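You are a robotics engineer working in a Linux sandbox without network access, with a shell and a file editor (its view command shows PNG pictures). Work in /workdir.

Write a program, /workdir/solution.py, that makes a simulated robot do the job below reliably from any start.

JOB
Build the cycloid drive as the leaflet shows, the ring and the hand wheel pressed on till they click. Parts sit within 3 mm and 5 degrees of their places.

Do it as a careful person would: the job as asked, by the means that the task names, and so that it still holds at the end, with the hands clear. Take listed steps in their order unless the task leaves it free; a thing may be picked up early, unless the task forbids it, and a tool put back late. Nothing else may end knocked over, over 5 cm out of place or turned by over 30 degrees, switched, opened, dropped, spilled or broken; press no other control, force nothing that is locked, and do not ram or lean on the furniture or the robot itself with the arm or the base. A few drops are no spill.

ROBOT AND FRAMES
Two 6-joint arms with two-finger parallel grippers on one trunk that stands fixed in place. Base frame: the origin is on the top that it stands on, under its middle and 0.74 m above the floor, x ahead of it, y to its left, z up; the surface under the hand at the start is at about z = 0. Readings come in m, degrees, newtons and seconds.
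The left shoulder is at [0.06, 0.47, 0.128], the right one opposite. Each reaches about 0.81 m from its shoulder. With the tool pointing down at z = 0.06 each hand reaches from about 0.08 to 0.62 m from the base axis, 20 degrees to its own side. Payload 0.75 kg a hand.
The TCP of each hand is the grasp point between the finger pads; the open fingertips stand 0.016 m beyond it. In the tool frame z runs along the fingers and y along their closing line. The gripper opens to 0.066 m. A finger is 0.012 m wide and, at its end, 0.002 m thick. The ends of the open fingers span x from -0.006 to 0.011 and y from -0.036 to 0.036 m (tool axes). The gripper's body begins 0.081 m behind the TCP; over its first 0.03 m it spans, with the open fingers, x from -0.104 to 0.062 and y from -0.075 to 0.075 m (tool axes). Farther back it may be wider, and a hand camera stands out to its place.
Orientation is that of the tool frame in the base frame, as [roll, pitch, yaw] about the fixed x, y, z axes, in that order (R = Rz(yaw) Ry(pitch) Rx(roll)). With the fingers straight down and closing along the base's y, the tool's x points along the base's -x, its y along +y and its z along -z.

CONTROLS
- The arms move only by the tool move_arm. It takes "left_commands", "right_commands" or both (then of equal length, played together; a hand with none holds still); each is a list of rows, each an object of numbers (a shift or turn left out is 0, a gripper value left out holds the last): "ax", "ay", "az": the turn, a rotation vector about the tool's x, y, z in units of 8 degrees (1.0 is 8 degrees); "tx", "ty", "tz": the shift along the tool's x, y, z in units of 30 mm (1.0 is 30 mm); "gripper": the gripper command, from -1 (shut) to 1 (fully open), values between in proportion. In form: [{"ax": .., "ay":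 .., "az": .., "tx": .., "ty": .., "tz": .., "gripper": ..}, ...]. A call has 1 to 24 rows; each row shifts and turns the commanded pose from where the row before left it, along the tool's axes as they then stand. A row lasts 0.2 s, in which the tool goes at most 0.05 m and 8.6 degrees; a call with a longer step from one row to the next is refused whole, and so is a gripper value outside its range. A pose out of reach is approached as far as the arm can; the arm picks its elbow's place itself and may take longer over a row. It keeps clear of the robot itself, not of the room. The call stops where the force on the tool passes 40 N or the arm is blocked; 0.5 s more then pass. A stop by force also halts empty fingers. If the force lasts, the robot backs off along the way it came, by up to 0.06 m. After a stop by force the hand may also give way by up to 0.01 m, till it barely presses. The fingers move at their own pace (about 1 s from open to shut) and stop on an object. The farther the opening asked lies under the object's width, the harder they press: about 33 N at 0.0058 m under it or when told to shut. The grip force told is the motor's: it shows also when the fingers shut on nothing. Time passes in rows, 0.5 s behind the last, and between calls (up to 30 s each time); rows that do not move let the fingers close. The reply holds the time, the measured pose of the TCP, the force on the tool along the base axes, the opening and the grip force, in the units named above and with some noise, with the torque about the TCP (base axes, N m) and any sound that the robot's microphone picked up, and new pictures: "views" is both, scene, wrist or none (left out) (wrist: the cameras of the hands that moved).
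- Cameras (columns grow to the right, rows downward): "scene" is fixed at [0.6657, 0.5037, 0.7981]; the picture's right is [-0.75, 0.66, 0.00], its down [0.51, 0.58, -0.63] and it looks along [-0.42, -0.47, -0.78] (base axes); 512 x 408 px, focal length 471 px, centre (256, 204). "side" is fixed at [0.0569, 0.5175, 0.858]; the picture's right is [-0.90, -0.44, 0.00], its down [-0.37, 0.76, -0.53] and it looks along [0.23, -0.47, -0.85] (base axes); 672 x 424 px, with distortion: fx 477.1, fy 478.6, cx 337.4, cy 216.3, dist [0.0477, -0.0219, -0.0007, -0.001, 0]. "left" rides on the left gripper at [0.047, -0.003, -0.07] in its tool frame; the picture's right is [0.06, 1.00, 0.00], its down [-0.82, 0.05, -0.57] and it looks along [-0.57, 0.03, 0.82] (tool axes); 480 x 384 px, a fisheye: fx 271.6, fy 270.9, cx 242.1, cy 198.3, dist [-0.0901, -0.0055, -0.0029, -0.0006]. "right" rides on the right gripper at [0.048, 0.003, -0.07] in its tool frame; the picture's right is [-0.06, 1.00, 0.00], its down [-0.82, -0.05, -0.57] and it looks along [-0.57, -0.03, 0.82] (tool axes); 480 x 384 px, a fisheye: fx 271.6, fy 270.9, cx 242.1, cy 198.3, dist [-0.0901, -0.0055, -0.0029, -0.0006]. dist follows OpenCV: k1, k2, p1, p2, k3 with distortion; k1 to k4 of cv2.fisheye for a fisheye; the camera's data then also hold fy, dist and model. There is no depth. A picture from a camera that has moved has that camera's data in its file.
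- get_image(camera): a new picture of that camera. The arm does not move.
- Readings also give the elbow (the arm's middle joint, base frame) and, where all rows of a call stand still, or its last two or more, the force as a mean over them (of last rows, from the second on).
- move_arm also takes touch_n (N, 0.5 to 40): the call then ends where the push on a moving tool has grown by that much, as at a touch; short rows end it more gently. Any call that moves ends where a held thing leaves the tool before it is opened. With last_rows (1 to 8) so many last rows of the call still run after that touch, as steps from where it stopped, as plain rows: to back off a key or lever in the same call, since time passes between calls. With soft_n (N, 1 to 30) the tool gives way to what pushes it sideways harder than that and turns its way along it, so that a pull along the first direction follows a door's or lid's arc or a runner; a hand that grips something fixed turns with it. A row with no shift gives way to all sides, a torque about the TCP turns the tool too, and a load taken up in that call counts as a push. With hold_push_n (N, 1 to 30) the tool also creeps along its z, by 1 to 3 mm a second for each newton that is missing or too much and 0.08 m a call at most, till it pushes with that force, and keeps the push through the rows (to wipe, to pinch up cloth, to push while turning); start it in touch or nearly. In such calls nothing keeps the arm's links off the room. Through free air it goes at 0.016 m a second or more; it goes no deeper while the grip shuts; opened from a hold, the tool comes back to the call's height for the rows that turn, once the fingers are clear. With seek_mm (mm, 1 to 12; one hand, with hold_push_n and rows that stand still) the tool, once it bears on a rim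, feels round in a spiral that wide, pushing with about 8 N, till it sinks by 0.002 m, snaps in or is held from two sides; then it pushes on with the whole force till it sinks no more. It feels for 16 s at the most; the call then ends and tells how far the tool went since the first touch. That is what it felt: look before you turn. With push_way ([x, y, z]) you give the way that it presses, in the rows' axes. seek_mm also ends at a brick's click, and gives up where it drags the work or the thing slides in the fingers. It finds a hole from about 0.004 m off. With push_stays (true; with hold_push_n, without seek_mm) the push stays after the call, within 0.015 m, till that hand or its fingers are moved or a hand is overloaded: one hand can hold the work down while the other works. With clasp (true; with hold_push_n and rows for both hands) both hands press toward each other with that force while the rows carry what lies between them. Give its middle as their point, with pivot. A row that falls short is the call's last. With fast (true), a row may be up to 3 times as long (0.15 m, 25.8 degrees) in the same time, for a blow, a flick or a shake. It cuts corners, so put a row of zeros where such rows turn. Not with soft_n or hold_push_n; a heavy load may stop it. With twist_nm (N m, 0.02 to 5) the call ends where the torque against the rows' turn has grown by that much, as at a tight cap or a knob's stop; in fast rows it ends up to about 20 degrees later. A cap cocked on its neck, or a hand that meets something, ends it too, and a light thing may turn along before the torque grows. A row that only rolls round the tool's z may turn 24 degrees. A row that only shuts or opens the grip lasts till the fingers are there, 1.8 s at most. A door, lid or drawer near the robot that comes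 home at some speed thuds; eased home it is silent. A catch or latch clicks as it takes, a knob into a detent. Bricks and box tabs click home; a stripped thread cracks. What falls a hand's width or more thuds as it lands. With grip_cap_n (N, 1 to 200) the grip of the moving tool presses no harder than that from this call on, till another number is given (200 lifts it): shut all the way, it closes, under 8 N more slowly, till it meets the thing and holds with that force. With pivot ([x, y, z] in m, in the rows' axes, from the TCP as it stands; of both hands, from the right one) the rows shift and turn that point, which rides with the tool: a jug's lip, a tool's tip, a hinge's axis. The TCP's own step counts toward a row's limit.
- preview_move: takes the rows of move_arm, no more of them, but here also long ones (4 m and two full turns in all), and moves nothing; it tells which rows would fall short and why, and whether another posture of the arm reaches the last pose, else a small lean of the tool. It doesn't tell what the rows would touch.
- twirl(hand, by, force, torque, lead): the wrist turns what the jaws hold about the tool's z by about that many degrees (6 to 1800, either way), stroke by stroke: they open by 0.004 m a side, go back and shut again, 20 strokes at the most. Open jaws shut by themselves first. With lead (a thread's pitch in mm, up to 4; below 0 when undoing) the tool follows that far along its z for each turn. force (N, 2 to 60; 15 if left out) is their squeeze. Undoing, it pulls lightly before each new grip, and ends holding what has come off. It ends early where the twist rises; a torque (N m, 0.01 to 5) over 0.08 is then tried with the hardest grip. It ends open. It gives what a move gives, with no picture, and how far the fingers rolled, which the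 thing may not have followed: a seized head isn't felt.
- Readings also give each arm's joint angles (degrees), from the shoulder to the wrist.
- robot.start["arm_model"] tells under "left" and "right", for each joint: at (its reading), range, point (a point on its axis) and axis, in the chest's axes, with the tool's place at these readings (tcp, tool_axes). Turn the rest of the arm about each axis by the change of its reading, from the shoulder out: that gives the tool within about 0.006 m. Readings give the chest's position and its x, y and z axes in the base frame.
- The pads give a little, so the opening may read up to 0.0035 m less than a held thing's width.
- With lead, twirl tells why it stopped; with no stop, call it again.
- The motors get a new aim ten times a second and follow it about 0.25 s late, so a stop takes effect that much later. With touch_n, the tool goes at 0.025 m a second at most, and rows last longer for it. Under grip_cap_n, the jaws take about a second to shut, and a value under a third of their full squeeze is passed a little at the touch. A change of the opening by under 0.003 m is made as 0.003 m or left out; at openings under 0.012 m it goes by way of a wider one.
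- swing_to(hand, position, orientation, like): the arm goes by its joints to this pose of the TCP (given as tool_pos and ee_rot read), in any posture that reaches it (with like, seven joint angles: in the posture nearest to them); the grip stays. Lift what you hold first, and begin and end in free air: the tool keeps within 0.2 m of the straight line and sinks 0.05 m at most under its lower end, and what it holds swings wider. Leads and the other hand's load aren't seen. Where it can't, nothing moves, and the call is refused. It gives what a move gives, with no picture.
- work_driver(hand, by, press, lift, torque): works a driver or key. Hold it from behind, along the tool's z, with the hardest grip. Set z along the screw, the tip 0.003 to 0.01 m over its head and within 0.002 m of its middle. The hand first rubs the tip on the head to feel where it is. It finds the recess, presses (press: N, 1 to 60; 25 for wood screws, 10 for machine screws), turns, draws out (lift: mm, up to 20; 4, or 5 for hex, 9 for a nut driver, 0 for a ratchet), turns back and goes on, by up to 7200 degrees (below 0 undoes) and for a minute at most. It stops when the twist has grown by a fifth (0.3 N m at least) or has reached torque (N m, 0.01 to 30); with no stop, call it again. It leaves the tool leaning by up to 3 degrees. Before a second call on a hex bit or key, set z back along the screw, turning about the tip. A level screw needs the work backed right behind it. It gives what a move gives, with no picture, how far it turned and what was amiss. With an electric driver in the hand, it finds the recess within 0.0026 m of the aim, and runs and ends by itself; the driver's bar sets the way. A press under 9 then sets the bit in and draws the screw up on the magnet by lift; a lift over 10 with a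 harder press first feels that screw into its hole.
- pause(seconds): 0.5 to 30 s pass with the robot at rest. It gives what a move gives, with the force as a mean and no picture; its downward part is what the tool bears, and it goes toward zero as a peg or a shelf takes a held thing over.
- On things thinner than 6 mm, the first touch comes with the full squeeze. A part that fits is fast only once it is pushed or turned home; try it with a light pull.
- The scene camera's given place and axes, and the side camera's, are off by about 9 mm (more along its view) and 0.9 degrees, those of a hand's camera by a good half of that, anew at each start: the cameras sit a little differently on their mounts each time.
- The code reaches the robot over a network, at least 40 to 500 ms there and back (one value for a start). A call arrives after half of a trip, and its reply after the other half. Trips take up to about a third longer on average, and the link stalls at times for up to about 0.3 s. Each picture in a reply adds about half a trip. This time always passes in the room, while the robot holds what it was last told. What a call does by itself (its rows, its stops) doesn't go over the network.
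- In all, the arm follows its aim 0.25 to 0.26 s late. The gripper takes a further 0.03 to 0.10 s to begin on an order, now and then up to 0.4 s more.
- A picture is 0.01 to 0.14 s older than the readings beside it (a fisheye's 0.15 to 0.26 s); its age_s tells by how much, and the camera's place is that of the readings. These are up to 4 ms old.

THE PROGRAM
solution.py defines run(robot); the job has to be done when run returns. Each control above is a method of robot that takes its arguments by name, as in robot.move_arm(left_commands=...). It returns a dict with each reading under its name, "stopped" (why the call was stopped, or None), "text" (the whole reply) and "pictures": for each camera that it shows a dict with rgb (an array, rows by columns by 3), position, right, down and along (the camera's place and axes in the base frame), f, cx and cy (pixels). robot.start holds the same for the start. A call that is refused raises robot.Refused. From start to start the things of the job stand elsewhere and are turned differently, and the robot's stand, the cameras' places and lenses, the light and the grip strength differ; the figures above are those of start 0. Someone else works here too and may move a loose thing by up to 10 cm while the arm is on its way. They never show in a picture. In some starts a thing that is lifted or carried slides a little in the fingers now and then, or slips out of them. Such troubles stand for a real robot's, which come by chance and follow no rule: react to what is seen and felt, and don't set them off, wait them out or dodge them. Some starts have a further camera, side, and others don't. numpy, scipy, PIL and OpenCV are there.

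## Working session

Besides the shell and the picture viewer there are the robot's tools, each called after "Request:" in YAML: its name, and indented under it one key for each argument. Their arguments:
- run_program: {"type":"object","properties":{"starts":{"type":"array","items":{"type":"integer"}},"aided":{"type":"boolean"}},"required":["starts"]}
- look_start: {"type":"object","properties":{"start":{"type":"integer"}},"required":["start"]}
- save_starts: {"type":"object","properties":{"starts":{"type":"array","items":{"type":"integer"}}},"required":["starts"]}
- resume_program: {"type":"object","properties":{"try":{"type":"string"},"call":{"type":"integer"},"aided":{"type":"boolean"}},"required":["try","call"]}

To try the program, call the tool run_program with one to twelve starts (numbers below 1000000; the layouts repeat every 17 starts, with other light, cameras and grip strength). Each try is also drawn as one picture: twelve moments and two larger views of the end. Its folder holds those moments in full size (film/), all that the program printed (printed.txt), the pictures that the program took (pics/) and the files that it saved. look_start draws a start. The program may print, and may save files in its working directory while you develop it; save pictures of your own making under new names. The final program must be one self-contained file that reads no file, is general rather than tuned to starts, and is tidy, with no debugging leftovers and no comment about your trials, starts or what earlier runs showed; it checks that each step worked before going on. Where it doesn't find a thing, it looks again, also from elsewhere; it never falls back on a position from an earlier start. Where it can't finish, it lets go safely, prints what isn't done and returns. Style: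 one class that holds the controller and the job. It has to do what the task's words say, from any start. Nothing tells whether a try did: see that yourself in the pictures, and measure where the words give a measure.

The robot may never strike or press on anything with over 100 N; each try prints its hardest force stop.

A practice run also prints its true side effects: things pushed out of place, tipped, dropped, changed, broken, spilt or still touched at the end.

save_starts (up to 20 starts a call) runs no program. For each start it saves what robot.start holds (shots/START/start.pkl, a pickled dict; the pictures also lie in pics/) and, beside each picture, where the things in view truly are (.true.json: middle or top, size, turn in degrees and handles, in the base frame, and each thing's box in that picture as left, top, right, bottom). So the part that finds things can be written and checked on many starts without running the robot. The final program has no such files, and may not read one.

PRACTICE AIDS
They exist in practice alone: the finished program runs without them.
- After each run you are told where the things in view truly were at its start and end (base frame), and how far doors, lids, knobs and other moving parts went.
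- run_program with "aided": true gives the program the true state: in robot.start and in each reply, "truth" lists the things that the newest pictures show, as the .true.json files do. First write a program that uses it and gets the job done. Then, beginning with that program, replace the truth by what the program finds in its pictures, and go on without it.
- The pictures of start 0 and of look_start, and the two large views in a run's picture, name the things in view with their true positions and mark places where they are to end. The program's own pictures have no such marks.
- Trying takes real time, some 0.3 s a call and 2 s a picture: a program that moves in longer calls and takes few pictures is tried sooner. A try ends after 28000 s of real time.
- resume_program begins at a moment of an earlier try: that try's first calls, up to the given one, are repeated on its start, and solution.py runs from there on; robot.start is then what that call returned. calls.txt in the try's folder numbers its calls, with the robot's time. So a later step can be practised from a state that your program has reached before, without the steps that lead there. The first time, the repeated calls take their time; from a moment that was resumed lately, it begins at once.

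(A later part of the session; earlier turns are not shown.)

Request:
run_program:
  starts: [180,181,185,186,187,188,189,190,191,192,193,194]
  aided: true

```text
start 180: the program ran to its end; ended at 2009 s after 879 calls; force stops 0; side effects: none; picture: runs/036_start180/film.png
truly, at the start (base frame, m): drive base middle [0.347, 0.024, 0.018], turned 88.0 degrees; roller middle [0.054, 0.237, 0.009], turned -1.0 degrees; roller middle [0.279, -0.122, 0.009], turned -20.0 degrees; roller middle [0.248, 0.289, 0.009], turned 91.0 degrees; roller middle [0.244, 0.157, 0.009], turned 92.0 degrees; roller middle [0.106, 0.022, 0.009], turned 12.0 degrees; roller middle [0.2, 0.068, 0.009], turned -60.0 degrees; roller middle [0.151, 0.371, 0.009], turned 172.0 degrees; eccentric cam middle [0.103, -0.213, 0.021], turned 7.0 degrees; cam bearing middle [0.158, -0.023, 0.005], turned -47.0 degrees; lobed disc middle [0.204, -0.14, 0.014], turned -104.0 degrees; output flange middle [0.383, -0.167, 0.014], turned 124.0 degrees; pin ring middle [0.34, 0.175, 0.012], turned -92.0 degrees; hand wheel middle [0.195, -0.26, 0.009], turned 113.0 degrees; disc rest middle [0.204, -0.14, 0.005], turned -104.0 degrees; leaflet middle [0.54, -0.016, 0.133], turned -89.0 degrees
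truly, at the end (base frame, m): drive base middle [0.347, 0.024, 0.018], turned 88.0 degrees; roller middle [0.349, 0.07, 0.019], turned 7.0 degrees; roller middle [0.325, -0.016, 0.019], turned 31.0 degrees; roller middle [0.312, 0.054, 0.019], turned 77.0 degrees; roller middle [0.383, 0.051, 0.019], turned 75.0 degrees; roller middle [0.365, -0.017, 0.019], turned -73.0 degrees; roller middle [0.302, 0.016, 0.019], turned -32.0 degrees; roller middle [0.39, 0.012, 0.019], turned 8.0 degrees; eccentric cam middle [0.347, 0.028, 0.031], turned 87.0 degrees; cam bearing middle [0.347, 0.028, 0.015], turned -31.0 degrees; lobed disc middle [0.347, 0.028, 0.015], turned -31.0 degrees; output flange middle [0.344, 0.03, 0.025], turned -152.0 degrees; pin ring middle [0.347, 0.024, 0.031], turned -67.0 degrees; hand wheel middle [0.347, 0.024, 0.049], turned 41.0 degrees; ring rest middle [0.34, 0.175, 0.005], turned -92.0 degrees; sample spool middle [0.09, 0.755, 0.026], turned 0.0 degrees
The drive is built.
calls 879 t 2008.4 real 1872 cpu 76

start 181: the program ran to its end; ended at 1969 s after 1011 calls; force stops 0; side effects: none; picture: runs/036_start181/film.png
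truly, at the start (base frame, m): drive base middle [0.329, -0.084, 0.018], turned -78.0 degrees; roller middle [0.155, 0.186, 0.009], turned -29.0 degrees; roller middle [0.268, 0.049, 0.009], turned -45.0 degrees; roller middle [0.356, 0.28, 0.009], turned 148.0 degrees; roller middle [0.165, -0.003, 0.009], turned 53.0 degrees; roller middle [0.277, 0.153, 0.009], turned -156.0 degrees; roller middle [0.123, 0.044, 0.009], turned -100.0 degrees; roller middle [0.285, 0.1, 0.009], turned 178.0 degrees; eccentric cam middle [0.166, 0.06, 0.021], turned -29.0 degrees; cam bearing middle [0.162, -0.146, 0.005], turned -17.0 degrees; lobed disc middle [0.259, -0.244, 0.014], turned -68.0 degrees; output flange middle [0.072, -0.197, 0.014], turned -124.0 degrees; pin ring middle [0.38, 0.146, 0.012], turned -113.0 degrees; hand wheel middle [0.12, -0.283, 0.009], turned 104.0 degrees; ring rest middle [0.38, 0.146, 0.005], turned -113.0 degrees; leaflet middle [0.575, -0.103, 0.133], turned -93.0 degrees
truly, at the end (base frame, m): drive base middle [0.329, -0.084, 0.018], turned -78.0 degrees; roller middle [0.284, -0.083, 0.019], turned 26.0 degrees; roller middle [0.34, -0.04, 0.019], turned -47.0 degrees; roller middle [0.37, -0.065, 0.019], turned -106.0 degrees; roller middle [0.3, -0.119, 0.019], turned 21.0 degrees; roller middle [0.339, -0.129, 0.019], turned 148.0 degrees; roller middle [0.302, -0.048, 0.019], turned -116.0 degrees; roller middle [0.37, -0.105, 0.019], turned -179.0 degrees; eccentric cam middle [0.33, -0.088, 0.031], turned -75.0 degrees; cam bearing middle [0.33, -0.088, 0.015], turned -30.0 degrees; lobed disc middle [0.33, -0.088, 0.015], turned -81.0 degrees; output flange middle [0.332, -0.078, 0.025], turned 160.0 degrees; pin ring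 middle [0.329, -0.084, 0.031], turned -130.0 degrees; hand wheel middle [0.329, -0.085, 0.049], turned 102.0 degrees; disc rest middle [0.262, -0.24, 0.005], turned -68.0 degrees; sample spool middle [0.14, 0.705, 0.026], turned 0.0 degrees
The drive is built.
calls 1011 t 1968.5 real 1937 cpu 86

start 185: the program ran to its end; ended at 1619 s after 804 calls; force stops 0; side effects: none; picture: runs/036_start185/film.png
truly, at the start (base frame, m): drive base middle [0.398, -0.072, 0.018], turned 91.0 degrees; roller middle [0.175, 0.071, 0.009], turned -87.0 degrees; roller middle [0.073, 0.152, 0.009], turned 145.0 degrees; roller middle [0.265, -0.012, 0.009], turned -162.0 degrees; roller middle [0.257, 0.048, 0.009], turned 51.0 degrees; roller middle [0.356, -0.165, 0.009], turned -141.0 degrees; roller middle [0.061, 0.284, 0.009], turned -179.0 degrees; roller middle [0.288, 0.245, 0.009], turned 108.0 degrees; eccentric cam middle [0.369, -0.231, 0.021], turned 58.0 degrees; cam bearing middle [0.5, -0.23, 0.005], turned -36.0 degrees; lobed disc middle [0.271, -0.253, 0.014], turned -126.0 degrees; output flange middle [0.194, -0.36, 0.014], turned -113.0 degrees; pin ring middle [0.375, 0.085, 0.012], turned -117.0 degrees; hand wheel middle [0.244, -0.072, 0.009], turned -10.0 degrees; ring rest middle [0.375, 0.085, 0.005], turned -117.0 degrees; disc rest middle [0.271, -0.253, 0.005], turned -126.0 degrees
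truly, at the end (base frame, m): drive base middle [0.398, -0.072, 0.018], turned 91.0 degrees; roller middle [0.362, -0.044, 0.019], turned -114.0 degrees; roller middle [0.433, -0.043, 0.019], turned -123.0 degrees; roller middle [0.354, -0.083, 0.019], turned -171.0 degrees; roller middle [0.418, -0.112, 0.019], turned 22.0 degrees; roller middle [0.379, -0.113, 0.019], turned -140.0 degrees; roller middle [0.442, -0.082, 0.019], turned -89.0 degrees; roller middle [0.397, -0.027, 0.019], turned 59.0 degrees; eccentric cam middle [0.397, -0.068, 0.031], turned 91.0 degrees; cam bearing middle [0.398, -0.068, 0.015], turned -15.0 degrees; lobed disc middle [0.397, -0.069, 0.015], turned 148.0 degrees; output flange middle [0.394, -0.078, 0.025], turned -30.0 degrees; pin ring middle [0.398, -0.072, 0.031], turned -115.0 degrees; hand wheel middle [0.397, -0.072, 0.049], turned -93.0 degrees; disc rest middle [0.271, -0.253, 0.005], turned -126.0 degrees; sample spool middle [0.14, 0.705, 0.026], turned 0.0 degrees
The drive is built.
calls 804 t 1618.6 real 1513 cpu 75

start 186: the program ran to its end; ended at 1394 s after 747 calls; force stops 0; side effects: none; picture: runs/036_start186/film.png
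truly, at the start (base frame, m): drive base middle [0.37, 0.055, 0.018], turned -106.0 degrees; roller middle [0.366, 0.159, 0.009], turned 151.0 degrees; roller middle [0.244, -0.001, 0.009], turned -116.0 degrees; roller middle [0.159, 0.292, 0.009], turned 69.0 degrees; roller middle [0.295, 0.225, 0.009], turned -98.0 degrees; roller middle [0.254, 0.316, 0.009], turned 132.0 degrees; roller middle [0.134, 0.22, 0.009], turned 30.0 degrees; roller middle [0.101, 0.075, 0.009], turned -103.0 degrees; eccentric cam middle [0.289, -0.128, 0.021], turned 29.0 degrees; cam bearing middle [0.258, 0.153, 0.005], turned -14.0 degrees; lobed disc middle [0.387, -0.105, 0.014], turned -67.0 degrees; output flange middle [0.246, -0.265, 0.014], turned -2.0 degrees; pin ring middle [0.396, 0.261, 0.012], turned -94.0 degrees; hand wheel middle [0.209, -0.194, 0.009], turned 130.0 degrees; disc rest middle [0.387, -0.105, 0.005], turned -67.0 degrees; leaflet middle [0.586, 0.045, 0.133], turned -92.0 degrees
truly, at the end (base frame, m): drive base middle [0.37, 0.055, 0.018], turned -106.0 degrees; roller middle [0.396, 0.018, 0.019], turned 177.0 degrees; roller middle [0.4, 0.089, 0.019], turned -42.0 degrees; roller middle [0.415, 0.053, 0.019], turned -51.0 degrees; roller middle [0.363, 0.1, 0.019], turned -55.0 degrees; roller middle [0.331, 0.077, 0.019], turned 103.0 degrees; roller middle [0.328, 0.038, 0.019], turned 41.0 degrees; roller middle [0.358, 0.011, 0.019], turned -45.0 degrees; eccentric cam middle [0.369, 0.051, 0.031], turned -107.0 degrees; cam bearing middle [0.369, 0.052, 0.015], turned 3.0 degrees; lobed disc middle [0.369, 0.052, 0.015], turned -45.0 degrees; output flange middle [0.363, 0.056, 0.025], turned -105.0 degrees; pin ring middle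 [0.37, 0.055, 0.031], turned -106.0 degrees; hand wheel middle [0.37, 0.055, 0.049], turned -16.0 degrees; ring rest middle [0.395, 0.261, 0.005], turned -94.0 degrees; sample spool middle [0.14, 0.805, 0.026], turned 0.0 degrees
The drive is built.
calls 747 t 1394.2 real 1338 cpu 71

start 187: the program ran to its end; ended at 1620 s after 896 calls; force stops 0; side effects: none; picture: runs/036_start187/film.png
truly, at the start (base frame, m): drive base middle [0.311, -0.031, 0.018], turned -90.0 degrees; roller middle [0.201, 0.416, 0.009], turned -153.0 degrees; roller middle [0.407, -0.006, 0.009], turned -19.0 degrees; roller middle [0.372, 0.067, 0.009], turned 159.0 degrees; roller middle [0.167, 0.177, 0.009], turned 124.0 degrees; roller middle [0.516, 0.262, 0.009], turned 80.0 degrees; roller middle [0.3, 0.369, 0.009], turned 10.0 degrees; roller middle [0.266, 0.173, 0.009], turned 79.0 degrees; eccentric cam middle [0.195, -0.019, 0.021], turned -109.0 degrees; cam bearing middle [0.435, -0.204, 0.005], turned 92.0 degrees; lobed disc middle [0.307, -0.164, 0.014], turned -91.0 degrees; output flange middle [0.289, -0.262, 0.014], turned -60.0 degrees; pin ring middle [0.391, 0.237, 0.012], turned -89.0 degrees; hand wheel middle [0.169, -0.104, 0.009], turned -59.0 degrees; ring rest middle [0.391, 0.237, 0.005], turned -89.0 degrees; disc rest middle [0.307, -0.164, 0.005], turned -91.0 degrees
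truly, at the end (base frame, m): drive base middle [0.311, -0.031, 0.018], turned -91.0 degrees; roller middle [0.356, -0.021, 0.019], turned 34.0 degrees; roller middle [0.347, -0.059, 0.019], turned -58.0 degrees; roller middle [0.276, -0.059, 0.019], turned 162.0 degrees; roller middle [0.267, -0.02, 0.019], turned 109.0 degrees; roller middle [0.311, -0.076, 0.019], turned 33.0 degrees; roller middle [0.331, 0.01, 0.019], turned -87.0 degrees; roller middle [0.292, 0.01, 0.019], turned 68.0 degrees; eccentric cam middle [0.311, -0.034, 0.031], turned -91.0 degrees; cam bearing middle [0.311, -0.034, 0.015], turned 120.0 degrees; lobed disc middle [0.311, -0.034, 0.015], turned -90.0 degrees; output flange middle [0.304, -0.031, 0.025], turned -91.0 degrees; pin ring middle [0.311, -0.031, 0.031], turned -90.0 degrees; hand wheel middle [0.311, -0.031, 0.049], turned -46.0 degrees; ring rest middle [0.391, 0.237, 0.005], turned -89.0 degrees; disc rest middle [0.307, -0.163, 0.005], turned -91.0 degrees
Trying again: the wheel does not go on.
The drive is built.
calls 896 t 1619.7 real 1634 cpu 77

start 188: the program ran to its end; ended at 1457 s after 832 calls; force stops 0; side effects: none; picture: runs/036_start188/film.png
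truly, at the start (base frame, m): drive base middle [0.278, -0.018, 0.018], turned 51.0 degrees; roller middle [0.109, -0.188, 0.009], turned 3.0 degrees; roller middle [0.347, 0.108, 0.009], turned -60.0 degrees; roller middle [0.081, -0.118, 0.009], turned -47.0 degrees; roller middle [0.257, 0.309, 0.009], turned -53.0 degrees; roller middle [0.122, 0.142, 0.009], turned -126.0 degrees; roller middle [0.04, 0.304, 0.009], turned 176.0 degrees; roller middle [-0.025, 0.327, 0.009], turned -63.0 degrees; eccentric cam middle [0.355, -0.241, 0.021], turned 163.0 degrees; cam bearing middle [0.115, 0.064, 0.005], turned -158.0 degrees; lobed disc middle [0.224, -0.196, 0.014], turned -108.0 degrees; output flange middle [-0.051, -0.3, 0.014], turned 45.0 degrees; pin ring middle [0.233, 0.194, 0.012], turned -86.0 degrees; hand wheel middle [0.147, -0.014, 0.009], turned 117.0 degrees; leaflet middle [0.488, -0.081, 0.133], turned -90.0 degrees; ring rest middle [0.233, 0.194, 0.005], turned -86.0 degrees
truly, at the end (base frame, m): drive base middle [0.278, -0.018, 0.018], turned 51.0 degrees; roller middle [0.267, -0.062, 0.019], turned -15.0 degrees; roller middle [0.307, 0.017, 0.019], turned -73.0 degrees; roller middle [0.268, 0.026, 0.019], turned -68.0 degrees; roller middle [0.237, 0.002, 0.019], turned -82.0 degrees; roller middle [0.237, -0.037, 0.019], turned -118.0 degrees; roller middle [0.306, -0.054, 0.019], turned 72.0 degrees; roller middle [0.323, -0.019, 0.019], turned -97.0 degrees; eccentric cam middle [0.28, -0.015, 0.031], turned 44.0 degrees; cam bearing middle [0.28, -0.016, 0.015], turned 123.0 degrees; lobed disc middle [0.28, -0.016, 0.015], turned -66.0 degrees; output flange middle [0.283, -0.022, 0.025], turned 51.0 degrees; pin ring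 middle [0.278, -0.018, 0.031], turned -1.0 degrees; hand wheel middle [0.278, -0.018, 0.049], turned -170.0 degrees; ring rest middle [0.234, 0.194, 0.005], turned -86.0 degrees; disc rest middle [0.226, -0.193, 0.005], turned -107.0 degrees
The drive is built.
calls 832 t 1457.0 real 1472 cpu 75

start 189: the program ran to its end; ended at 1448 s after 827 calls; force stops 0; side effects: none; picture: runs/036_start189/film.png
truly, at the start (base frame, m): drive base middle [0.378, -0.01, 0.018], turned -36.0 degrees; roller middle [0.181, -0.08, 0.009], turned -13.0 degrees; roller middle [0.235, -0.103, 0.009], turned -65.0 degrees; roller middle [0.219, 0.2, 0.009], turned 37.0 degrees; roller middle [0.468, 0.3, 0.009], turned 107.0 degrees; roller middle [0.168, -0.119, 0.009], turned -37.0 degrees; roller middle [0.103, 0.001, 0.009], turned 142.0 degrees; roller middle [0.175, 0.131, 0.009], turned 127.0 degrees; eccentric cam middle [0.225, -0.021, 0.021], turned -43.0 degrees; cam bearing middle [0.341, -0.289, 0.005], turned 69.0 degrees; lobed disc middle [0.359, -0.167, 0.014], turned -59.0 degrees; output flange middle [0.244, -0.305, 0.014], turned -85.0 degrees; pin ring middle [0.338, 0.172, 0.012], turned -71.0 degrees; hand wheel middle [0.428, -0.384, 0.009], turned -154.0 degrees; ring rest middle [0.338, 0.172, 0.005], turned -71.0 degrees; disc rest middle [0.359, -0.167, 0.005], turned -59.0 degrees
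truly, at the end (base frame, m): drive base middle [0.378, -0.01, 0.018], turned -37.0 degrees; roller middle [0.38, -0.055, 0.019], turned -6.0 degrees; roller middle [0.344, -0.04, 0.019], turned -70.0 degrees; roller middle [0.357, 0.03, 0.019], turned 42.0 degrees; roller middle [0.396, 0.031, 0.019], turned -155.0 degrees; roller middle [0.415, -0.037, 0.019], turned -66.0 degrees; roller middle [0.422, 0.002, 0.019], turned 49.0 degrees; roller middle [0.334, -0.002, 0.019], turned -162.0 degrees; eccentric cam middle [0.381, -0.013, 0.031], turned -40.0 degrees; cam bearing middle [0.381, -0.012, 0.015], turned -147.0 degrees; lobed disc middle [0.381, -0.012, 0.015], turned 84.0 degrees; output flange middle [0.385, -0.011, 0.025], turned 84.0 degrees; pin ring middle [0.378, -0.01, 0.031], turned 66.0 degrees; hand wheel middle [0.378, -0.01, 0.049], turned 144.0 degrees; ring rest middle [0.338, 0.172, 0.005], turned -71.0 degrees; disc rest middle [0.357, -0.167, 0.005], turned -58.0 degrees
The drive is built.
calls 827 t 1447.7 real 1431 cpu 70

start 190: the program ran to its end; ended at 1666 s after 844 calls; force stops 0; side effects: none; picture: runs/036_start190/film.png
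truly, at the start (base frame, m): drive base middle [0.362, 0.028, 0.018], turned 151.0 degrees; roller middle [0.274, 0.213, 0.009], turned 157.0 degrees; roller middle [0.26, 0.274, 0.009], turned 173.0 degrees; roller middle [0.252, -0.025, 0.009], turned -173.0 degrees; roller middle [0.0, 0.077, 0.009], turned -74.0 degrees; roller middle [0.315, -0.087, 0.009], turned -9.0 degrees; roller middle [0.219, -0.114, 0.009], turned 52.0 degrees; roller middle [0.255, 0.363, 0.009], turned 121.0 degrees; eccentric cam middle [0.166, -0.315, 0.021], turned 84.0 degrees; cam bearing middle [0.155, 0.089, 0.005], turned -89.0 degrees; lobed disc middle [0.325, -0.174, 0.014], turned -93.0 degrees; output flange middle [0.345, -0.28, 0.014], turned 76.0 degrees; pin ring middle [0.399, 0.242, 0.012], turned -95.0 degrees; hand wheel middle [0.13, -0.084, 0.009], turned -48.0 degrees; disc rest middle [0.325, -0.174, 0.005], turned -93.0 degrees; ring rest middle [0.399, 0.242, 0.005], turned -95.0 degrees
truly, at the end (base frame, m): drive base middle [0.363, 0.028, 0.018], turned 151.0 degrees; roller middle [0.321, 0.011, 0.019], turned 150.0 degrees; roller middle [0.393, 0.062, 0.019], turned 162.0 degrees; roller middle [0.355, 0.073, 0.019], turned -163.0 degrees; roller middle [0.408, 0.025, 0.019], turned -35.0 degrees; roller middle [0.389, -0.009, 0.019], turned -9.0 degrees; roller middle [0.35, -0.016, 0.019], turned 41.0 degrees; roller middle [0.323, 0.05, 0.019], turned 90.0 degrees; eccentric cam middle [0.36, 0.03, 0.031], turned 151.0 degrees; cam bearing middle [0.36, 0.03, 0.015], turned -70.0 degrees; lobed disc middle [0.36, 0.03, 0.015], turned -91.0 degrees; output flange middle [0.356, 0.028, 0.025], turned -89.0 degrees; pin ring middle [0.363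, 0.028, 0.031], turned -106.0 degrees; hand wheel middle [0.363, 0.028, 0.049], turned -29.0 degrees; ring rest middle [0.398, 0.242, 0.005], turned -95.0 degrees; disc rest middle [0.326, -0.174, 0.005], turned -93.0 degrees
The drive is built.
calls 844 t 1666.2 real 1702 cpu 76

start 191: the program ran to its end; ended at 1377 s after 803 calls; force stops 0; side effects: none; picture: runs/036_start191/film.png
truly, at the start (base frame, m): drive base middle [0.305, -0.044, 0.018], turned -92.0 degrees; roller middle [0.147, 0.016, 0.009], turned 165.0 degrees; roller middle [0.4, 0.064, 0.009], turned -36.0 degrees; roller middle [0.184, 0.208, 0.009], turned 169.0 degrees; roller middle [0.435, 0.261, 0.009], turned -14.0 degrees; roller middle [0.154, -0.097, 0.009], turned 79.0 degrees; roller middle [0.118, 0.232, 0.009], turned -105.0 degrees; roller middle [0.002, 0.207, 0.009], turned 141.0 degrees; eccentric cam middle [0.19, -0.047, 0.021], turned -172.0 degrees; cam bearing middle [0.266, -0.383, 0.005], turned 34.0 degrees; lobed disc middle [0.341, -0.18, 0.014], turned -111.0 degrees; output flange middle [0.12, -0.205, 0.014], turned -114.0 degrees; pin ring middle [0.273, 0.147, 0.012], turned -90.0 degrees; hand wheel middle [0.298, -0.29, 0.009], turned -55.0 degrees; disc rest middle [0.341, -0.18, 0.005], turned -111.0 degrees; ring rest middle [0.273, 0.147, 0.005], turned -90.0 degrees
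truly, at the end (base frame, m): drive base middle [0.305, -0.044, 0.018], turned -92.0 degrees; roller middle [0.261, -0.032, 0.019], turned 51.0 degrees; roller middle [0.303, -0.089, 0.019], turned -62.0 degrees; roller middle [0.326, -0.003, 0.019], turned 180.0 degrees; roller middle [0.349, -0.035, 0.019], turned -30.0 degrees; roller middle [0.339, -0.073, 0.019], turned 100.0 degrees; roller middle [0.268, -0.07, 0.019], turned 30.0 degrees; roller middle [0.287, -0.002, 0.019], turned 178.0 degrees; eccentric cam middle [0.305, -0.047, 0.031], turned -92.0 degrees; cam bearing middle [0.305, -0.047, 0.015], turned 78.0 degrees; lobed disc middle [0.304, -0.047, 0.015], turned -92.0 degrees; output flange middle [0.298, -0.043, 0.025], turned -92.0 degrees; pin ring middle [0.305, -0.044, 0.031], turned -40.0 degrees; hand wheel middle [0.305, -0.044, 0.049], turned -47.0 degrees; disc rest middle [0.341, -0.181, 0.005], turned -111.0 degrees; ring rest middle [0.273, 0.147, 0.005], turned -90.0 degrees
The drive is built.
calls 803 t 1376.9 real 1374 cpu 74

start 192: the program ran to its end; ended at 1517 s after 851 calls; force stops 0; side effects: none; picture: runs/036_start192/film.png
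truly, at the start (base frame, m): drive base middle [0.223, 0.058, 0.018], turned 86.0 degrees; roller middle [0.329, 0.066, 0.009], turned 170.0 degrees; roller middle [0.16, 0.206, 0.009], turned -66.0 degrees; roller middle [0.058, 0.06, 0.009], turned -34.0 degrees; roller middle [0.205, 0.231, 0.009], turned -78.0 degrees; roller middle [0.1, 0.025, 0.009], turned -68.0 degrees; roller middle [0.367, 0.098, 0.009], turned 84.0 degrees; roller middle [0.215, -0.043, 0.009], turned 95.0 degrees; eccentric cam middle [0.022, -0.104, 0.021], turned 168.0 degrees; cam bearing middle [0.359, -0.206, 0.005], turned 79.0 degrees; lobed disc middle [0.31, -0.092, 0.014], turned -122.0 degrees; output flange middle [0.142, -0.084, 0.014], turned 127.0 degrees; pin ring middle [0.316, 0.203, 0.012], turned -94.0 degrees; hand wheel middle [0.217, -0.178, 0.009], turned -102.0 degrees; disc rest middle [0.31, -0.092, 0.005], turned -122.0 degrees; leaflet middle [0.526, 0.038, 0.133], turned -90.0 degrees
truly, at the end (base frame, m): drive base middle [0.223, 0.058, 0.018], turned 86.0 degrees; roller middle [0.266, 0.045, 0.019], turned 153.0 degrees; roller middle [0.189, 0.089, 0.019], turned -67.0 degrees; roller middle [0.24, 0.016, 0.019], turned -60.0 degrees; roller middle [0.226, 0.103, 0.019], turned -91.0 degrees; roller middle [0.201, 0.019, 0.019], turned -78.0 degrees; roller middle [0.26, 0.084, 0.019], turned 71.0 degrees; roller middle [0.178, 0.051, 0.019], turned 97.0 degrees; cam bearing middle [0.223, 0.062, 0.015], turned 118.0 degrees; lobed disc middle [0.223, 0.062, 0.015], turned -31.0 degrees; output flange middle [0.229, 0.058, 0.025], turned 89.0 degrees; pin ring middle [0.223, 0.058, 0.031], turned -119.0 degrees; hand wheel middle [0.223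, 0.059, 0.049], turned -138.0 degrees; ring rest middle [0.316, 0.203, 0.005], turned -94.0 degrees; disc rest middle [0.31, -0.092, 0.005], turned -122.0 degrees; leaflet middle [0.314, 0.885, 0.083], turned -90.0 degrees
Trying again: the left arm was stopped: stopped in row 7 (left hand): the held thing left the tool; the commanded pose is now the measured one.
The drive is built.
calls 851 t 1516.9 real 1492 cpu 86

start 193: the program ran to its end; ended at 1409 s after 805 calls; force stops 0; side effects: none; picture: runs/036_start193/film.png
truly, at the start (base frame, m): drive base middle [0.242, 0.017, 0.018], turned -170.0 degrees; roller middle [0.35, 0.308, 0.009], turned 133.0 degrees; roller middle [0.396, 0.268, 0.009], turned 162.0 degrees; roller middle [0.063, 0.1, 0.009], turned 73.0 degrees; roller middle [0.4, -0.051, 0.009], turned -110.0 degrees; roller middle [0.124, -0.067, 0.009], turned 73.0 degrees; roller middle [0.433, -0.119, 0.009], turned 22.0 degrees; roller middle [0.244, 0.135, 0.009], turned 73.0 degrees; eccentric cam middle [0.153, -0.365, 0.021], turned -102.0 degrees; cam bearing middle [0.351, -0.062, 0.005], turned -59.0 degrees; lobed disc middle [0.21, -0.223, 0.014], turned -79.0 degrees; output flange middle [0.343, -0.373, 0.014], turned 48.0 degrees; pin ring middle [0.398, 0.138, 0.012], turned -93.0 degrees; hand wheel middle [0.229, -0.132, 0.009], turned -134.0 degrees; ring rest middle [0.398, 0.138, 0.005], turned -93.0 degrees; leaflet middle [0.574, -0.063, 0.133], turned -91.0 degrees
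truly, at the end (base frame, m): drive base middle [0.242, 0.017, 0.018], turned -170.0 degrees; roller middle [0.22, -0.022, 0.019], turned 90.0 degrees; roller middle [0.285, 0.004, 0.019], turned 131.0 degrees; roller middle [0.245, 0.062, 0.019], turned 88.0 degrees; roller middle [0.208, 0.048, 0.019], turned -86.0 degrees; roller middle [0.259, -0.025, 0.019], turned 119.0 degrees; roller middle [0.197, 0.01, 0.019], turned 52.0 degrees; roller middle [0.279, 0.043, 0.019], turned 72.0 degrees; eccentric cam middle [0.238, 0.016, 0.031], turned -170.0 degrees; cam bearing middle [0.238, 0.016, 0.015], turned -40.0 degrees; lobed disc middle [0.239, 0.017, 0.015], turned -49.0 degrees; output flange middle [0.248, 0.015, 0.025], turned 71.0 degrees; pin ring middle [0.242, 0.017, 0.031], turned -119.0 degrees; hand wheel middle [0.242, 0.017, 0.049], turned -125.0 degrees; disc rest middle [0.208, -0.226, 0.005], turned -78.0 degrees; sample spool middle [0.14, 0.705, 0.026], turned 0.0 degrees
The drive is built.
calls 805 t 1409.2 real 1402 cpu 78

start 194: the program ran to its end; ended at 1524 s after 801 calls; force stops 0; side effects: none; picture: runs/036_start194/film.png
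truly, at the start (base frame, m): drive base middle [0.291, 0.091, 0.018], turned -77.0 degrees; roller middle [0.324, 0.378, 0.009], turned -138.0 degrees; roller middle [0.271, 0.211, 0.009], turned 27.0 degrees; roller middle [0.411, 0.034, 0.009], turned -37.0 degrees; roller middle [0.114, 0.024, 0.009], turned -24.0 degrees; roller middle [0.405, 0.142, 0.009], turned 4.0 degrees; roller middle [0.135, 0.108, 0.009], turned 100.0 degrees; roller middle [0.231, 0.211, 0.009], turned -5.0 degrees; eccentric cam middle [0.209, -0.281, 0.021], turned 95.0 degrees; cam bearing middle [0.341, -0.29, 0.005], turned -145.0 degrees; lobed disc middle [0.198, -0.075, 0.014], turned -101.0 degrees; output flange middle [0.164, -0.177, 0.014], turned 80.0 degrees; pin ring middle [0.416, 0.251, 0.012], turned -89.0 degrees; hand wheel middle [0.363, -0.186, 0.009], turned 126.0 degrees; disc rest middle [0.198, -0.075, 0.005], turned -101.0 degrees; ring rest middle [0.416, 0.251, 0.005], turned -89.0 degrees
truly, at the end (base frame, m): drive base middle [0.291, 0.09, 0.018], turned -77.0 degrees; roller middle [0.332, 0.071, 0.019], turned -172.0 degrees; roller middle [0.3, 0.135, 0.019], turned 20.0 degrees; roller middle [0.263, 0.055, 0.019], turned -62.0 degrees; roller middle [0.245, 0.09, 0.019], turned -19.0 degrees; roller middle [0.301, 0.046, 0.019], turned -14.0 degrees; roller middle [0.262, 0.126, 0.019], turned 126.0 degrees; roller middle [0.331, 0.111, 0.019], turned 2.0 degrees; eccentric cam middle [0.292, 0.087, 0.031], turned -78.0 degrees; lobed disc middle [0.291, 0.087, 0.015], turned -76.0 degrees; output flange middle [0.284, 0.089, 0.025], turned -76.0 degrees; pin ring middle [0.291, 0.09, 0.031], turned -77.0 degrees; hand wheel middle [0.291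, 0.091, 0.049], turned -169.0 degrees; ring rest middle [0.415, 0.252, 0.005], turned -89.0 degrees
The drive is built.
calls 801 t 1523.7 real 1481 cpu 75
```

```bash
cd /workdir; python3 dev/endgame.py 036; awk '/DONE ring/{f=1} f' runs/036_start188/log.txt | grep -v 'settle True' | cut -c1-230 | tail -75
```

```text
036t180 R-3 c+30>27 (-0.61) c-60>-32 (0.53) c+33>1 c+30>31 (-0.61) c-60>-29 (0.58) c+29>0 Pr7 w+0 i-1.0 i-0.5 i1.2 i2.3 w-2>-1 i-1.6 i-1.1 W-1
036t181 R+3 c+30>33 (-0.43) c-60>-27 (0.51) c+60>34 (-0.32) c-60>-26 (0.65) c+25>-1 c+30>29 (-0.40) c-60>-31 (0.52) c+60>30 (-0.63) c-29>0 Pr7 w+3 w+3 i2.8 i1.3 i-0.1 i0.8 W+3
036t185 R+2 c+30>32 (-0.19) c-60>-28 (0.60) c+60>32 (-0.48) c-32>0 Pr0 w+1 i-3.3 i-3.4 i-3.1 i-3.4 W+0
036t186 R-1 c+30>29 (-0.48) c-60>-31 (0.62) c+30>-1 Pr21 w-1 i0.2 i0.5 i-0.9 i-0.2 W-1
036t187 R+0 c+30>29 (-0.62) c-60>-31 (0.49) c+31>1 Pr0 w+1 w+1 w+1 w+1 c+30>31 (-0.58) c-60>-29 (0.66) c+29>0 Pr0 w+0 i0.2 i0.5 i-0.2 i0.0 W+0
036t188 R-1 c+30>29 (-0.59) c-60>-31 (0.47) c+31>0 Pl0 w-1 w-1 i8.4 i7.8 i7.5 i9.7 w-6>-7 i3.2 i4.0 W-7
036t189 R+0 c+30>29 (-0.55) c-60>-31 (0.65) c+30>0 Pr7 w-1 w-1 w-1 i1.4 i0.5 i0.4 i0.8 W-3
036t190 R-2 c+30>28 (-0.30) c-60>-32 (0.58) c+60>29 (-0.51) c-29>0 Pl7 w+0 w+0 w+0 i0.4 i-0.3 i-0.7 i-1.3 W+0
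036t191 R+0 c+30>31 (-0.54) c-60>-29 (0.71) c+28>0 Pr0 w+0 w+0 w+0 i-0.6 i-0.2 i-0.2 i0.8 W+0
036t192 R+0 c+30>30 (-0.46) c-60>-30 (0.42) c+60>30 (-0.58) c-60>-30 (0.57) c+30>0 Pr7 w+0 i0.4 i0.4 i0.6 i1.3 W+0
036t193 R+0 c+30>31 (-0.59) c-60>-28 (0.19) c+60>31 (-0.55) c-60>-29 (0.65) c+29>0 Pr0 w+0 i-0.3 i-0.4 i0.1 i-0.3 W+0
036t194 R+2 c+30>32 (-0.44) c-60>-29 (0.53) c+60>31 (-0.44) c-60>-29 (0.58) c+29>0 Pr21 w+0 i-1.9 i-2.6 i-2.0 i-2.5 W-1
[677 1195s]   fit#192 acc base v152 0.82/192 d [-0.57  0.2  -0.07  0.15 -0.16  0.05] [278.2 -18.   -0.1] yaw 51.5 tilt 0.2 TRUE [278. -18.   0.] yaw 51.0 tilt 0
[681 1206s]   fit#193 acc base v153 0.87/187 d [ 0.46 -0.52 -0.05 -0.03  0.09 -0.01] [278.9 -17.9  -0. ] yaw 51.5 tilt 0.1 TRUE [278. -18.   0.] yaw 51.0 tilt 0
[684 1212s]   fit#194 acc base v154 0.83/199 d [ 0.1  -0.35 -0.37 -0.17 -0.09 -0.1 ] [278.9 -18.1  -0.4] yaw 51.4 tilt 0.2 TRUE [278. -18.   0.] yaw 51.0 tilt 0
[687 1218s]   fit#195 acc base v155 0.84/188 d [ 0.35  0.35  0.25 -0.09  0.05 -0.1 ] [278.6 -17.5   0.3] yaw 51.3 tilt 0.1 TRUE [278. -18.   0.] yaw 51.0 tilt 0
[687 1218s] THROW {'views': [(152, 192), (153, 193), (154, 194), (155, 195)], 'rocked': 30.0, 'ys': (29, 3, 0), 'throw': [2.949, 0.955]}
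[690 1221s]   fit#196 acc base v156 0.89/200 d [-0.23 -0.05  0.4  -0.01 -0.04  0.08] [278.5 -17.7   0.4] yaw 51.4 tilt 0.0 TRUE [278. -18.   0.] yaw 51.0 tilt 0
  TEXT 700 taken
[700 1236s] TURNED {'kind': 'cam', 'turns': [-60.0], 'ys': (-31, -1, 1), 'roll': 89.82, 'lean': 0}
[704 1244s]   fit#197 acc base v157 0.83/202 d [-0.38 -0.09 -0.19  0.07 -0.2   0.07] [278.4 -18.1  -0.2] yaw 51.5 tilt 0.2 TRUE [278. -18.   0.] yaw 51.0 tilt 0
[708 1256s]   fit#198 acc base v158 0.84/199 d [ 0.35 -0.53  0.19 -0.1  -0.03  0.02] [279.  -18.1   0.2] yaw 51.5 tilt 0.1 TRUE [278. -18.   0.] yaw 51.0 tilt 0
[711 1261s]   fit#199 acc base v159 0.79/192 d [ 0.21  0.18 -0.1  -0.17 -0.06 -0.02] [278.7 -17.8  -0.1] yaw 51.5 tilt 0.2 TRUE [278. -18.   0.] yaw 51.0 tilt 0
[714 1267s]   fit#200 acc base v160 0.82/189 d [ 0.28  0.22  0.16 -0.11 -0.1  -0.06] [278.7 -17.6   0.2] yaw 51.4 tilt 0.1 TRUE [278. -18.   0.] yaw 51.0 tilt 0
[714 1267s] THROW {'views': [(157, 197), (158, 198), (159, 199), (160, 200)], 'rocked': -30.0, 'ys': (-31, -1, 1), 'throw': [2.937, -1.213]}
[718 1277s]   fit#201 acc base v161 0.87/215 d [-0.11 -0.49  0.23 -0.1   0.01  0.04] [279.  -18.    0.2] yaw 51.5 tilt 0.1 TRUE [278. -18.   0.] yaw 51.0 tilt 0
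  TEXT 732 taken
[732 1296s] TURNED {'kind': 'cam', 'turns': [35.82, 31.32], 'ys': (0, 2, 3), 'roll': -89.71, 'lean': 1}
[733 1297s]   fit#202 acc base v162 0.90/247 d [ 0.04  0.07  0.12 -0.11  0.08 -0.02] [279.  -17.9   0.1] yaw 51.4 tilt 0.1 TRUE [278. -18.   0.] yaw 51.0 tilt 0
[733 1297s]   fit#203 insp flange v162 0.79/146 d [-0.23 -0.08  0.36  0.55 -0.18  1.99] [278.9 -18.1  12. ] yaw 53.4 tilt 0.5 TRUE [284. -22.  11.] yaw 53.0 tilt 0
[733 1297s] INSPECT flange [-0.2 -0.1  0.4] yaw 2.0 tilt 0.6
[736 1304s]   fit#204 acc base v163 0.91/250 d [ 0.11  0.41  0.51 -0.01 -0.06  0.01] [278.7 -17.6   0.5] yaw 51.4 tilt 0.1 TRUE [278. -18.   0.] yaw 51.0 tilt 0
[736 1304s]   fit#205 insp flange v163 0.79/138 d [-0.2  -0.87  0.32 -0.08  0.23  2.14] [279.2 -18.3  12.3] yaw 53.6 tilt 0.2 TRUE [284. -22.  11.] yaw 53.0 tilt 0
[736 1304s] INSPECT flange [-0.2 -0.9  0.3] yaw 2.1 tilt 0.2
[736 1304s] PICK wheel left cost 0.1 [147.2 -14.7   0. ] yaw -17.3 tilt 0.0 lean 0 to [279. -18.  40.]
[739 1310s]   fit#206 acc wheel v164 0.86/96 d [ 1.17  0.49  0.38  0.09 -0.03  5.09] [146.7 -14.5   0.4] yaw -17.4 tilt 0.1 TRUE [147. -14.   0.] yaw 117.0 tilt 0
[742 1314s]   fit#207 acc wheel v165 0.88/96 d [-0.    0.12 -0.   -0.01 -0.01 -0.12] [146.9 -14.4  -0. ] yaw -17.5 tilt 0.0 TRUE [147. -14.   0.] yaw 117.0 tilt 0
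[744 1318s]   lower hand push 5: [ 0.23 -0.33 -3.49] F [-0.1, 0.1, -1.0] 
[746 1321s]   fit#208 acc wheel v166 0.89/96 d [ 0.12 -0.11  0.05 -0.01  0.02 -0.03] [146.9 -14.6   0.1] yaw -17.6 tilt 0.0 TRUE [147. -14.   0.] yaw 117.0 tilt 0
[748 1323s]   fit#209 held wheel v167 0.66/96 d [ 0.39  0.09 -0.03  0.26 -0.05 -0.04] [147.2 -15.3   0.1] yaw -17.6 tilt 0.3 TRUE [147. -14.   0.] yaw 117.0 tilt 0
[749 1325s] picked True 0.0376
[752 1332s]   fit#210 held wheel v168 0.72/96 d [ 0.07  0.02 -0.1  -0.63  0.09 -0.55] [279.  -18.4  64.2] yaw 50.9 tilt 0.8 TRUE [278. -19.  64.] yaw -174.0 tilt 0
[752 1332s]   fit#211 acc base v168 0.74/152 d [-0.33 -0.12  0.07 -0.03 -0.12  0.08] [278.6 -17.9   0.1] yaw 51.5 tilt 0.1 TRUE [278. -18.   0.] yaw 51.0 tilt 0
[754 1334s]   fit#212 held wheel v169 0.75/92 d [ 0.05 -0.21 -0.19 -1.87  0.34 -0.95] [279.1 -16.9  58. ] yaw 50.7 tilt 2.4 TRUE [278. -17.  58.] yaw -173.0 tilt 0
[754 1334s]   fit#213 acc base v169 0.76/147 d [-0.06  0.22 -0.28 -0.05 -0.21  0.01] [278.4 -17.8  -0.3] yaw 51.5 tilt 0.2 TRUE [278. -18.   0.] yaw 51.0 tilt 0
  TEXT 759 taken
[759 1342s]   lower wheel push 5: [ 0.92 -0.3  -0.31] F [-0.1, 1.3, -0.6] TRUE [280. -16.  10.] yaw 50.0 tilt 0
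[762 1345s]   fit#214 held wheel v170 0.80/89 d [-0.1  -0.01  0.05 -0.54  0.39  0.04] [277.5 -17.4  55.2] yaw 51.5 tilt 0.6 TRUE [277. -18.  54.] yaw -172.0 tilt 3
[762 1345s]   fit#215 acc base v170 0.72/148 d [-0.24  0.11 -0.28 -0.1  -0.26 -0.13] [278.2 -17.9  -0.3] yaw 51.4 tilt 0.3 TRUE [278. -18.   0.] yaw 51.0 tilt 0
  TEXT 773 taken
[773 1361s]   lower wheel push 5: [ 0.9  -0.09 -5.35] F [-0.6, 2.7, -0.4] TRUE [280. -16.  10.] yaw 50.0 tilt 1
[778 1368s]   fit#216 acc base v171 0.93/258 d [ 0.01 -0.09  0.92 -0.12 -0.01 -0.02] [278.3 -18.    0.9] yaw 51.4 tilt 0.1 TRUE [278. -18.   0.] yaw 51.0 tilt 0
[778 1368s]   fit#217 insp wheel v171 0.72/96 d [ 0.15  0.03  0.6   0.19 -0.12  8.36] [278.3 -17.8  41.5] yaw 59.7 tilt 0.1 TRUE [278. -18.  41.] yaw -166.0 tilt 0
[778 1368s] INSPECT wheel [0.2 0.  0.6] yaw 8.4 tilt 0.2
[781 1374s]   fit#218 acc base v172 0.93/223 d [ 0.74 -0.06  0.71 -0.06 -0.08  0.01] [278.8 -17.4   0.7] yaw 51.4 tilt 0.1 TRUE [278. -18.   0.] yaw 51.0 tilt 0
[781 1374s]   fit#219 insp wheel v172 0.62/96 d [-0.16 -0.05  0.94  0.06  0.06  7.75] [278.7 -17.6  41.6] yaw 59.1 tilt 0.0 TRUE [278. -18.  41.] yaw -166.0 tilt 0
[781 1374s] INSPECT wheel [-0.2 -0.   0.9] yaw 7.8 tilt 0.1
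[782 1376s]   fit#220 acc base v173 0.93/223 d [-0.04  0.1   0.86 -0.06 -0.13 -0.  ] [278.7 -17.4   0.9] yaw 51.4 tilt 0.1 TRUE [278. -18.   0.] yaw 51.0 tilt 0
[782 1376s]   fit#221 insp flange v173 0.94/50 d [-0.15 -0.61  0.07  0.09 -0.    1.31] [279.1 -17.9  12.4] yaw 52.7 tilt 0.1 TRUE [283. -22.  11.] yaw 52.0 tilt 0
[782 1376s] INSPECT flange [-0.2 -0.6  0.1] yaw 1.3 tilt 0.1
[785 1379s]   fit#222 acc base v174 0.92/227 d [ 0.04 -0.07  0.3  -0.07 -0.09  0.08] [278.8 -17.4   0.3] yaw 51.5 tilt 0.1 TRUE [278. -18.   0.] yaw 51.0 tilt 0
[785 1379s]   fit#223 insp flange v174 0.92/52 d [-0.22 -0.6   0.14  0.05 -0.01  1.18] [279.1 -18.   11.9] yaw 52.6 tilt 0.1 TRUE [283. -22.  11.] yaw 52.0 tilt 0
[785 1379s] INSPECT flange [-0.2 -0.6  0.1] yaw 1.2 tilt 0.1
[788 1385s]   fit#224 acc base v175 0.94/217 d [-0.11 -0.24  0.7  -0.15 -0.12 -0.08] [278.9 -17.6   0.7] yaw 51.4 tilt 0.2 TRUE [278. -18.   0.] yaw 51.0 tilt 0
[797 1398s]   lower hand push 2: [-0.25 -0.04  0.58] F [-1.5, 2.3, 0.8] 
  TEXT 802 heard: snap
[807 1414s]   fit#225 acc base v176 0.94/237 d [-0.09  0.04  0.76 -0.1  -0.05  0.01] [278.8 -17.7   0.8] yaw 51.4 tilt 0.1 TRUE [278. -18.   0.] yaw 51.0 tilt 0
[807 1414s]   fit#226 insp wheel v176 0.59/96 d [-0.16  0.65 -0.38  0.16 -0.02  7.5 ] [278.1 -17.4  40.4] yaw 58.9 tilt 0.1 TRUE [278. -18.  40.] yaw -165.0 tilt 0
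[807 1414s] INSPECT wheel [-0.2  0.7 -0.4] yaw 7.5 tilt 0.2
[810 1420s]   fit#227 acc base v177 0.94/225 d [ 0.09  0.14  0.68 -0.04 -0.08  0.07] [278.7 -17.5   0.7] yaw 51.5 tilt 0.1 TRUE [278. -18.   0.] yaw 51.0 tilt 0
[810 1420s]   fit#228 insp wheel v177 0.66/96 d [-0.06  0.26  0.11  0.11  0.21  9.68] [278.4 -17.4  40.8] yaw 61.2 tilt 0.2 TRUE [278. -18.  40.] yaw -165.0 tilt 0
[810 1420s] INSPECT wheel [-0.1  0.3  0.1] yaw 9.7 tilt 0.2
[813 1426s]   fit#229 acc base v178 0.92/215 d [ 0.06 -0.46  0.29 -0.07 -0.05 -0.01] [279.1 -17.8   0.3] yaw 51.5 tilt 0.1 TRUE [278. -18.   0.] yaw 51.0 tilt 0
  TEXT 825 taken
[825 1442s] TURNED {'kind': 'wheel', 'turns': [-5.59], 'ys': (-7, 0, 3), 'roll': -36.75, 'lean': 1}
[826 1443s]   fit#230 acc base v179 0.94/228 d [-0.02  0.12  0.58 -0.03 -0.06  0.05] [279.  -17.7   0.6] yaw 51.5 tilt 0.1 TRUE [278. -18.   0.] yaw 51.0 tilt 0
[826 1443s]   fit#231 insp wheel v179 0.69/96 d [-0.    0.21  0.12 -0.12  0.11  3.17] [278.8 -17.6  40.7] yaw 54.7 tilt 0.2 TRUE [278. -18.  40.] yaw -170.0 tilt 0
[826 1443s] INSPECT wheel [-0.   0.2  0.1] yaw 3.2 tilt 0.2
[829 1450s]   fit#232 acc base v180 0.94/227 d [-0.07  0.36  0.41 -0.04 -0.1  -0.05] [278.7 -17.5   0.4] yaw 51.5 tilt 0.1 TRUE [278. -18.   0.] yaw 51.0 tilt 0
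[829 1450s]   fit#233 insp wheel v180 0.75/95 d [-0.    0.34  0.31  0.06  0.35  3.97] [278.4 -17.3  40.7] yaw 55.4 tilt 0.3 TRUE [278. -18.  40.] yaw -170.0 tilt 0
[829 1450s] INSPECT wheel [-0.   0.3  0.3] yaw 4.0 tilt 0.4
[829 1450s] DONE wheel True TRUE [278. -18.  40.] yaw -170.0 tilt 0 cam TRUE [280. -15.  10.] yaw 44.0 tilt 0 base TRUE [278. -18.   0.] yaw 51.0 tilt 0
[829 1450s] CHECKPOINT
[832 1457s] left off [ 1.07 -0.25  0.09 -1.71  1.31  0.37] sag [ 0.15 -0.71 -0.34  1.25  2.81  2.99] mount [ 7.39  2.09 -7.81  0.16  0.12 -0.06] lead [ 0.04  0.1   0.02  0.    0.05  0.03 -0.02 -0.08  0.19  0.01  0.06 -0.02]
[832 1457s] right off [ 1.99  0.81 -0.29 -4.61 -1.3  -2.4 ] sag [-0.63 -0.73  0.55 -0.77  2.8   2.16] mount [ 1.04 -1.27 -0.61 -0.07 -0.19  0.98] lead [-0.01  0.04  0.23  0.02 -0.12 -0.04 -0.02 -0.2  -0.23 -0.07 -0.03 -0.01]
[832 1457s] leaflet [392.6 -76.    0. ] yaw 0.0 tilt 0.0 base [278.7 -17.5   0.4] yaw 51.5 tilt 0.1
[832 1457s] loose 
```

```bash
cd /workdir; ls runs/036_start188/; ls runs/036_start188/pics | tail -22; sed -n '755,780p' runs/036_start188/calls.txt | cut -c1-200; grep -n 'settle' runs/036_start188/log.txt | tail -10; cat dev/lib.py | head -40
```

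```text
calls.txt
dev.pkl
exams.pkl
film
film.png
log.txt
pics
printed.txt
solution.py
state_129.pkl
state_167.pkl
state_202.pkl
state_239.pkl
state_276.pkl
state_311.pkl
state_344.pkl
state_384.pkl
state_463.pkl
state_563.pkl
state_597.pkl
state_657.pkl
state_829.pkl
state_93.pkl
836_left.json
836_left.png
839_left.json
839_left.png
840_left.json
840_left.png
843_left.json
843_left.png
846_left.json
846_left.png
865_left.json
865_left.png
868_left.json
868_left.png
872_left.json
872_left.png
884_left.json
884_left.png
885_left.json
885_left.png
888_left.json
888_left.png
755 1336.0 s move_arm
756 1337.5 s move_arm
757 1338.9 s move_arm
758 1341.5 s move_arm
759 1341.5 s get_image
760 1343.2 s move_arm
761 1344.6 s move_arm
762 1345.4 s move_arm
763 1347.0 s move_arm
764 1348.4 s move_arm
765 1349.8 s move_arm
766 1351.2 s move_arm
767 1352.5 s move_arm
768 1353.9 s move_arm
769 1355.5 s move_arm
770 1356.9 s move_arm
771 1358.3 s move_arm
772 1361.1 s move_arm
773 1361.2 s get_image
774 1362.6 s move_arm
775 1363.6 s move_arm
776 1366.1 s move_arm
777 1367.1 s move_arm
778 1367.9 s move_arm
779 1372.9 s move_arm
780 1373.7 s swing_to
436:[742 1314s]   settle True 0 [-0.5  -0.19  1.24] [-0.1   0.47  0.38]
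438:[745 1320s]   settle True 1 [ 0.1  -0.81  0.49] [-0.14  0.37 -0.17]
444:[753 1334s]   settle True 1 [ 0.8  -0.14  2.09] [-0.16 -0.38  0.17]
447:[757 1339s]   settle True 3 [-0.44 -0.11 -1.87] [ 0.05 -0.19  0.06]
450:[761 1345s]   settle True 1 [-0.15 -0.74 -0.76] [ 0.19 -0.17  0.04]
453:[771 1358s]   settle True 9 [ 0.37 -0.37 -0.36] [-0.01  0.   -0.  ]
469:[790 1388s]   settle True 2 [ 0.34 -0.25  0.38] [ 0.17 -0.07  0.  ]
470:[796 1396s]   settle True 6 [-0.01  0.36 -0.54] [ 0.04 -0.02 -0.  ]
480:[816 1431s]   settle True 3 [0.65 0.84 0.62] [-0.26  0.11 -0.14]
481:[819 1435s]   settle True 3 [0.35 0.36 0.03] [-0.02  0.37 -0.07]
import pickle,json,glob,sys,time
exec(open('/workdir/dev/p1_tools.py').read()+open('/workdir/dev/p2_parts.py').read())
np.set_printoptions(precision=3,suppress=True,linewidth=170)
NAMES={'drive base':'base','roller':'roller','eccentric cam':'cam','cam bearing':'bearing','lobed disc':'disc','output flange':'flange','pin ring':'ring','hand wheel':'wheel','leaflet':'leaflet'}
def truth_of(s):
    out={}
    for f in glob.glob(f'/workdir/shots/{s%17}/pics/*.true.json'):
        for t in json.load(open(f))['things']:
            if t['name'] in NAMES: out[(NAMES[t['name']],tuple(t['centre']))]=t
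    return out
def paint(v,edges=None,T=None,good=None,sc=2,im=None):
    if im is None: im=cv2.resize((255*(v.rgb[...,::-1]/255)**0.75).astype(np.uint8),None,fx=sc,fy=sc,interpolation=cv2.INTER_CUBIC)
    if edges is not None:
        for k,p in enumerate((project(v,carry(T,edges[:,:3]))+0.5)*sc-0.5): cv2.circle(im,tuple(np.round(p*16).astype(int)),13,(0,0,255) if good is None or good[k] else (255,255,0),-1,cv2.LINE_AA,4)
    return im
def crop(im,v,T,sc,size,z=0.):
    c=(project(v,carry(T,np.array([0,0,z])))*sc).astype(int); p=cv2.copyMakeBorder(im,size,size,size,size,0); c=np.clip(c,0,np.array(im.shape[1::-1]))
    return p[c[1]+size//2:c[1]+size//2+size,c[0]+size//2:c[0]+size//2+size].copy()
def sheet(ims,cols,path='/workdir/dev/g.png'):
    ims=list(ims)
    while len(ims)%cols: ims.append(np.zeros_like(ims[0]))
    cv2.imwrite(path,np.vstack([np.hstack(ims[i:i+cols]) for i in range(0,len(ims),cols)]))
def load(run):
    V,F,M=pickle.load(open(glob.glob(f'/workdir/runs/{run}')[0]+'/dev.pkl','rb')); return V,F,M
def mkview(d):
    v=Record(**d); v.rgb=cv2.imdecode(d['rgb'],1).astype(np.float32); v.fisheye=True; v.colours=None; return v
```

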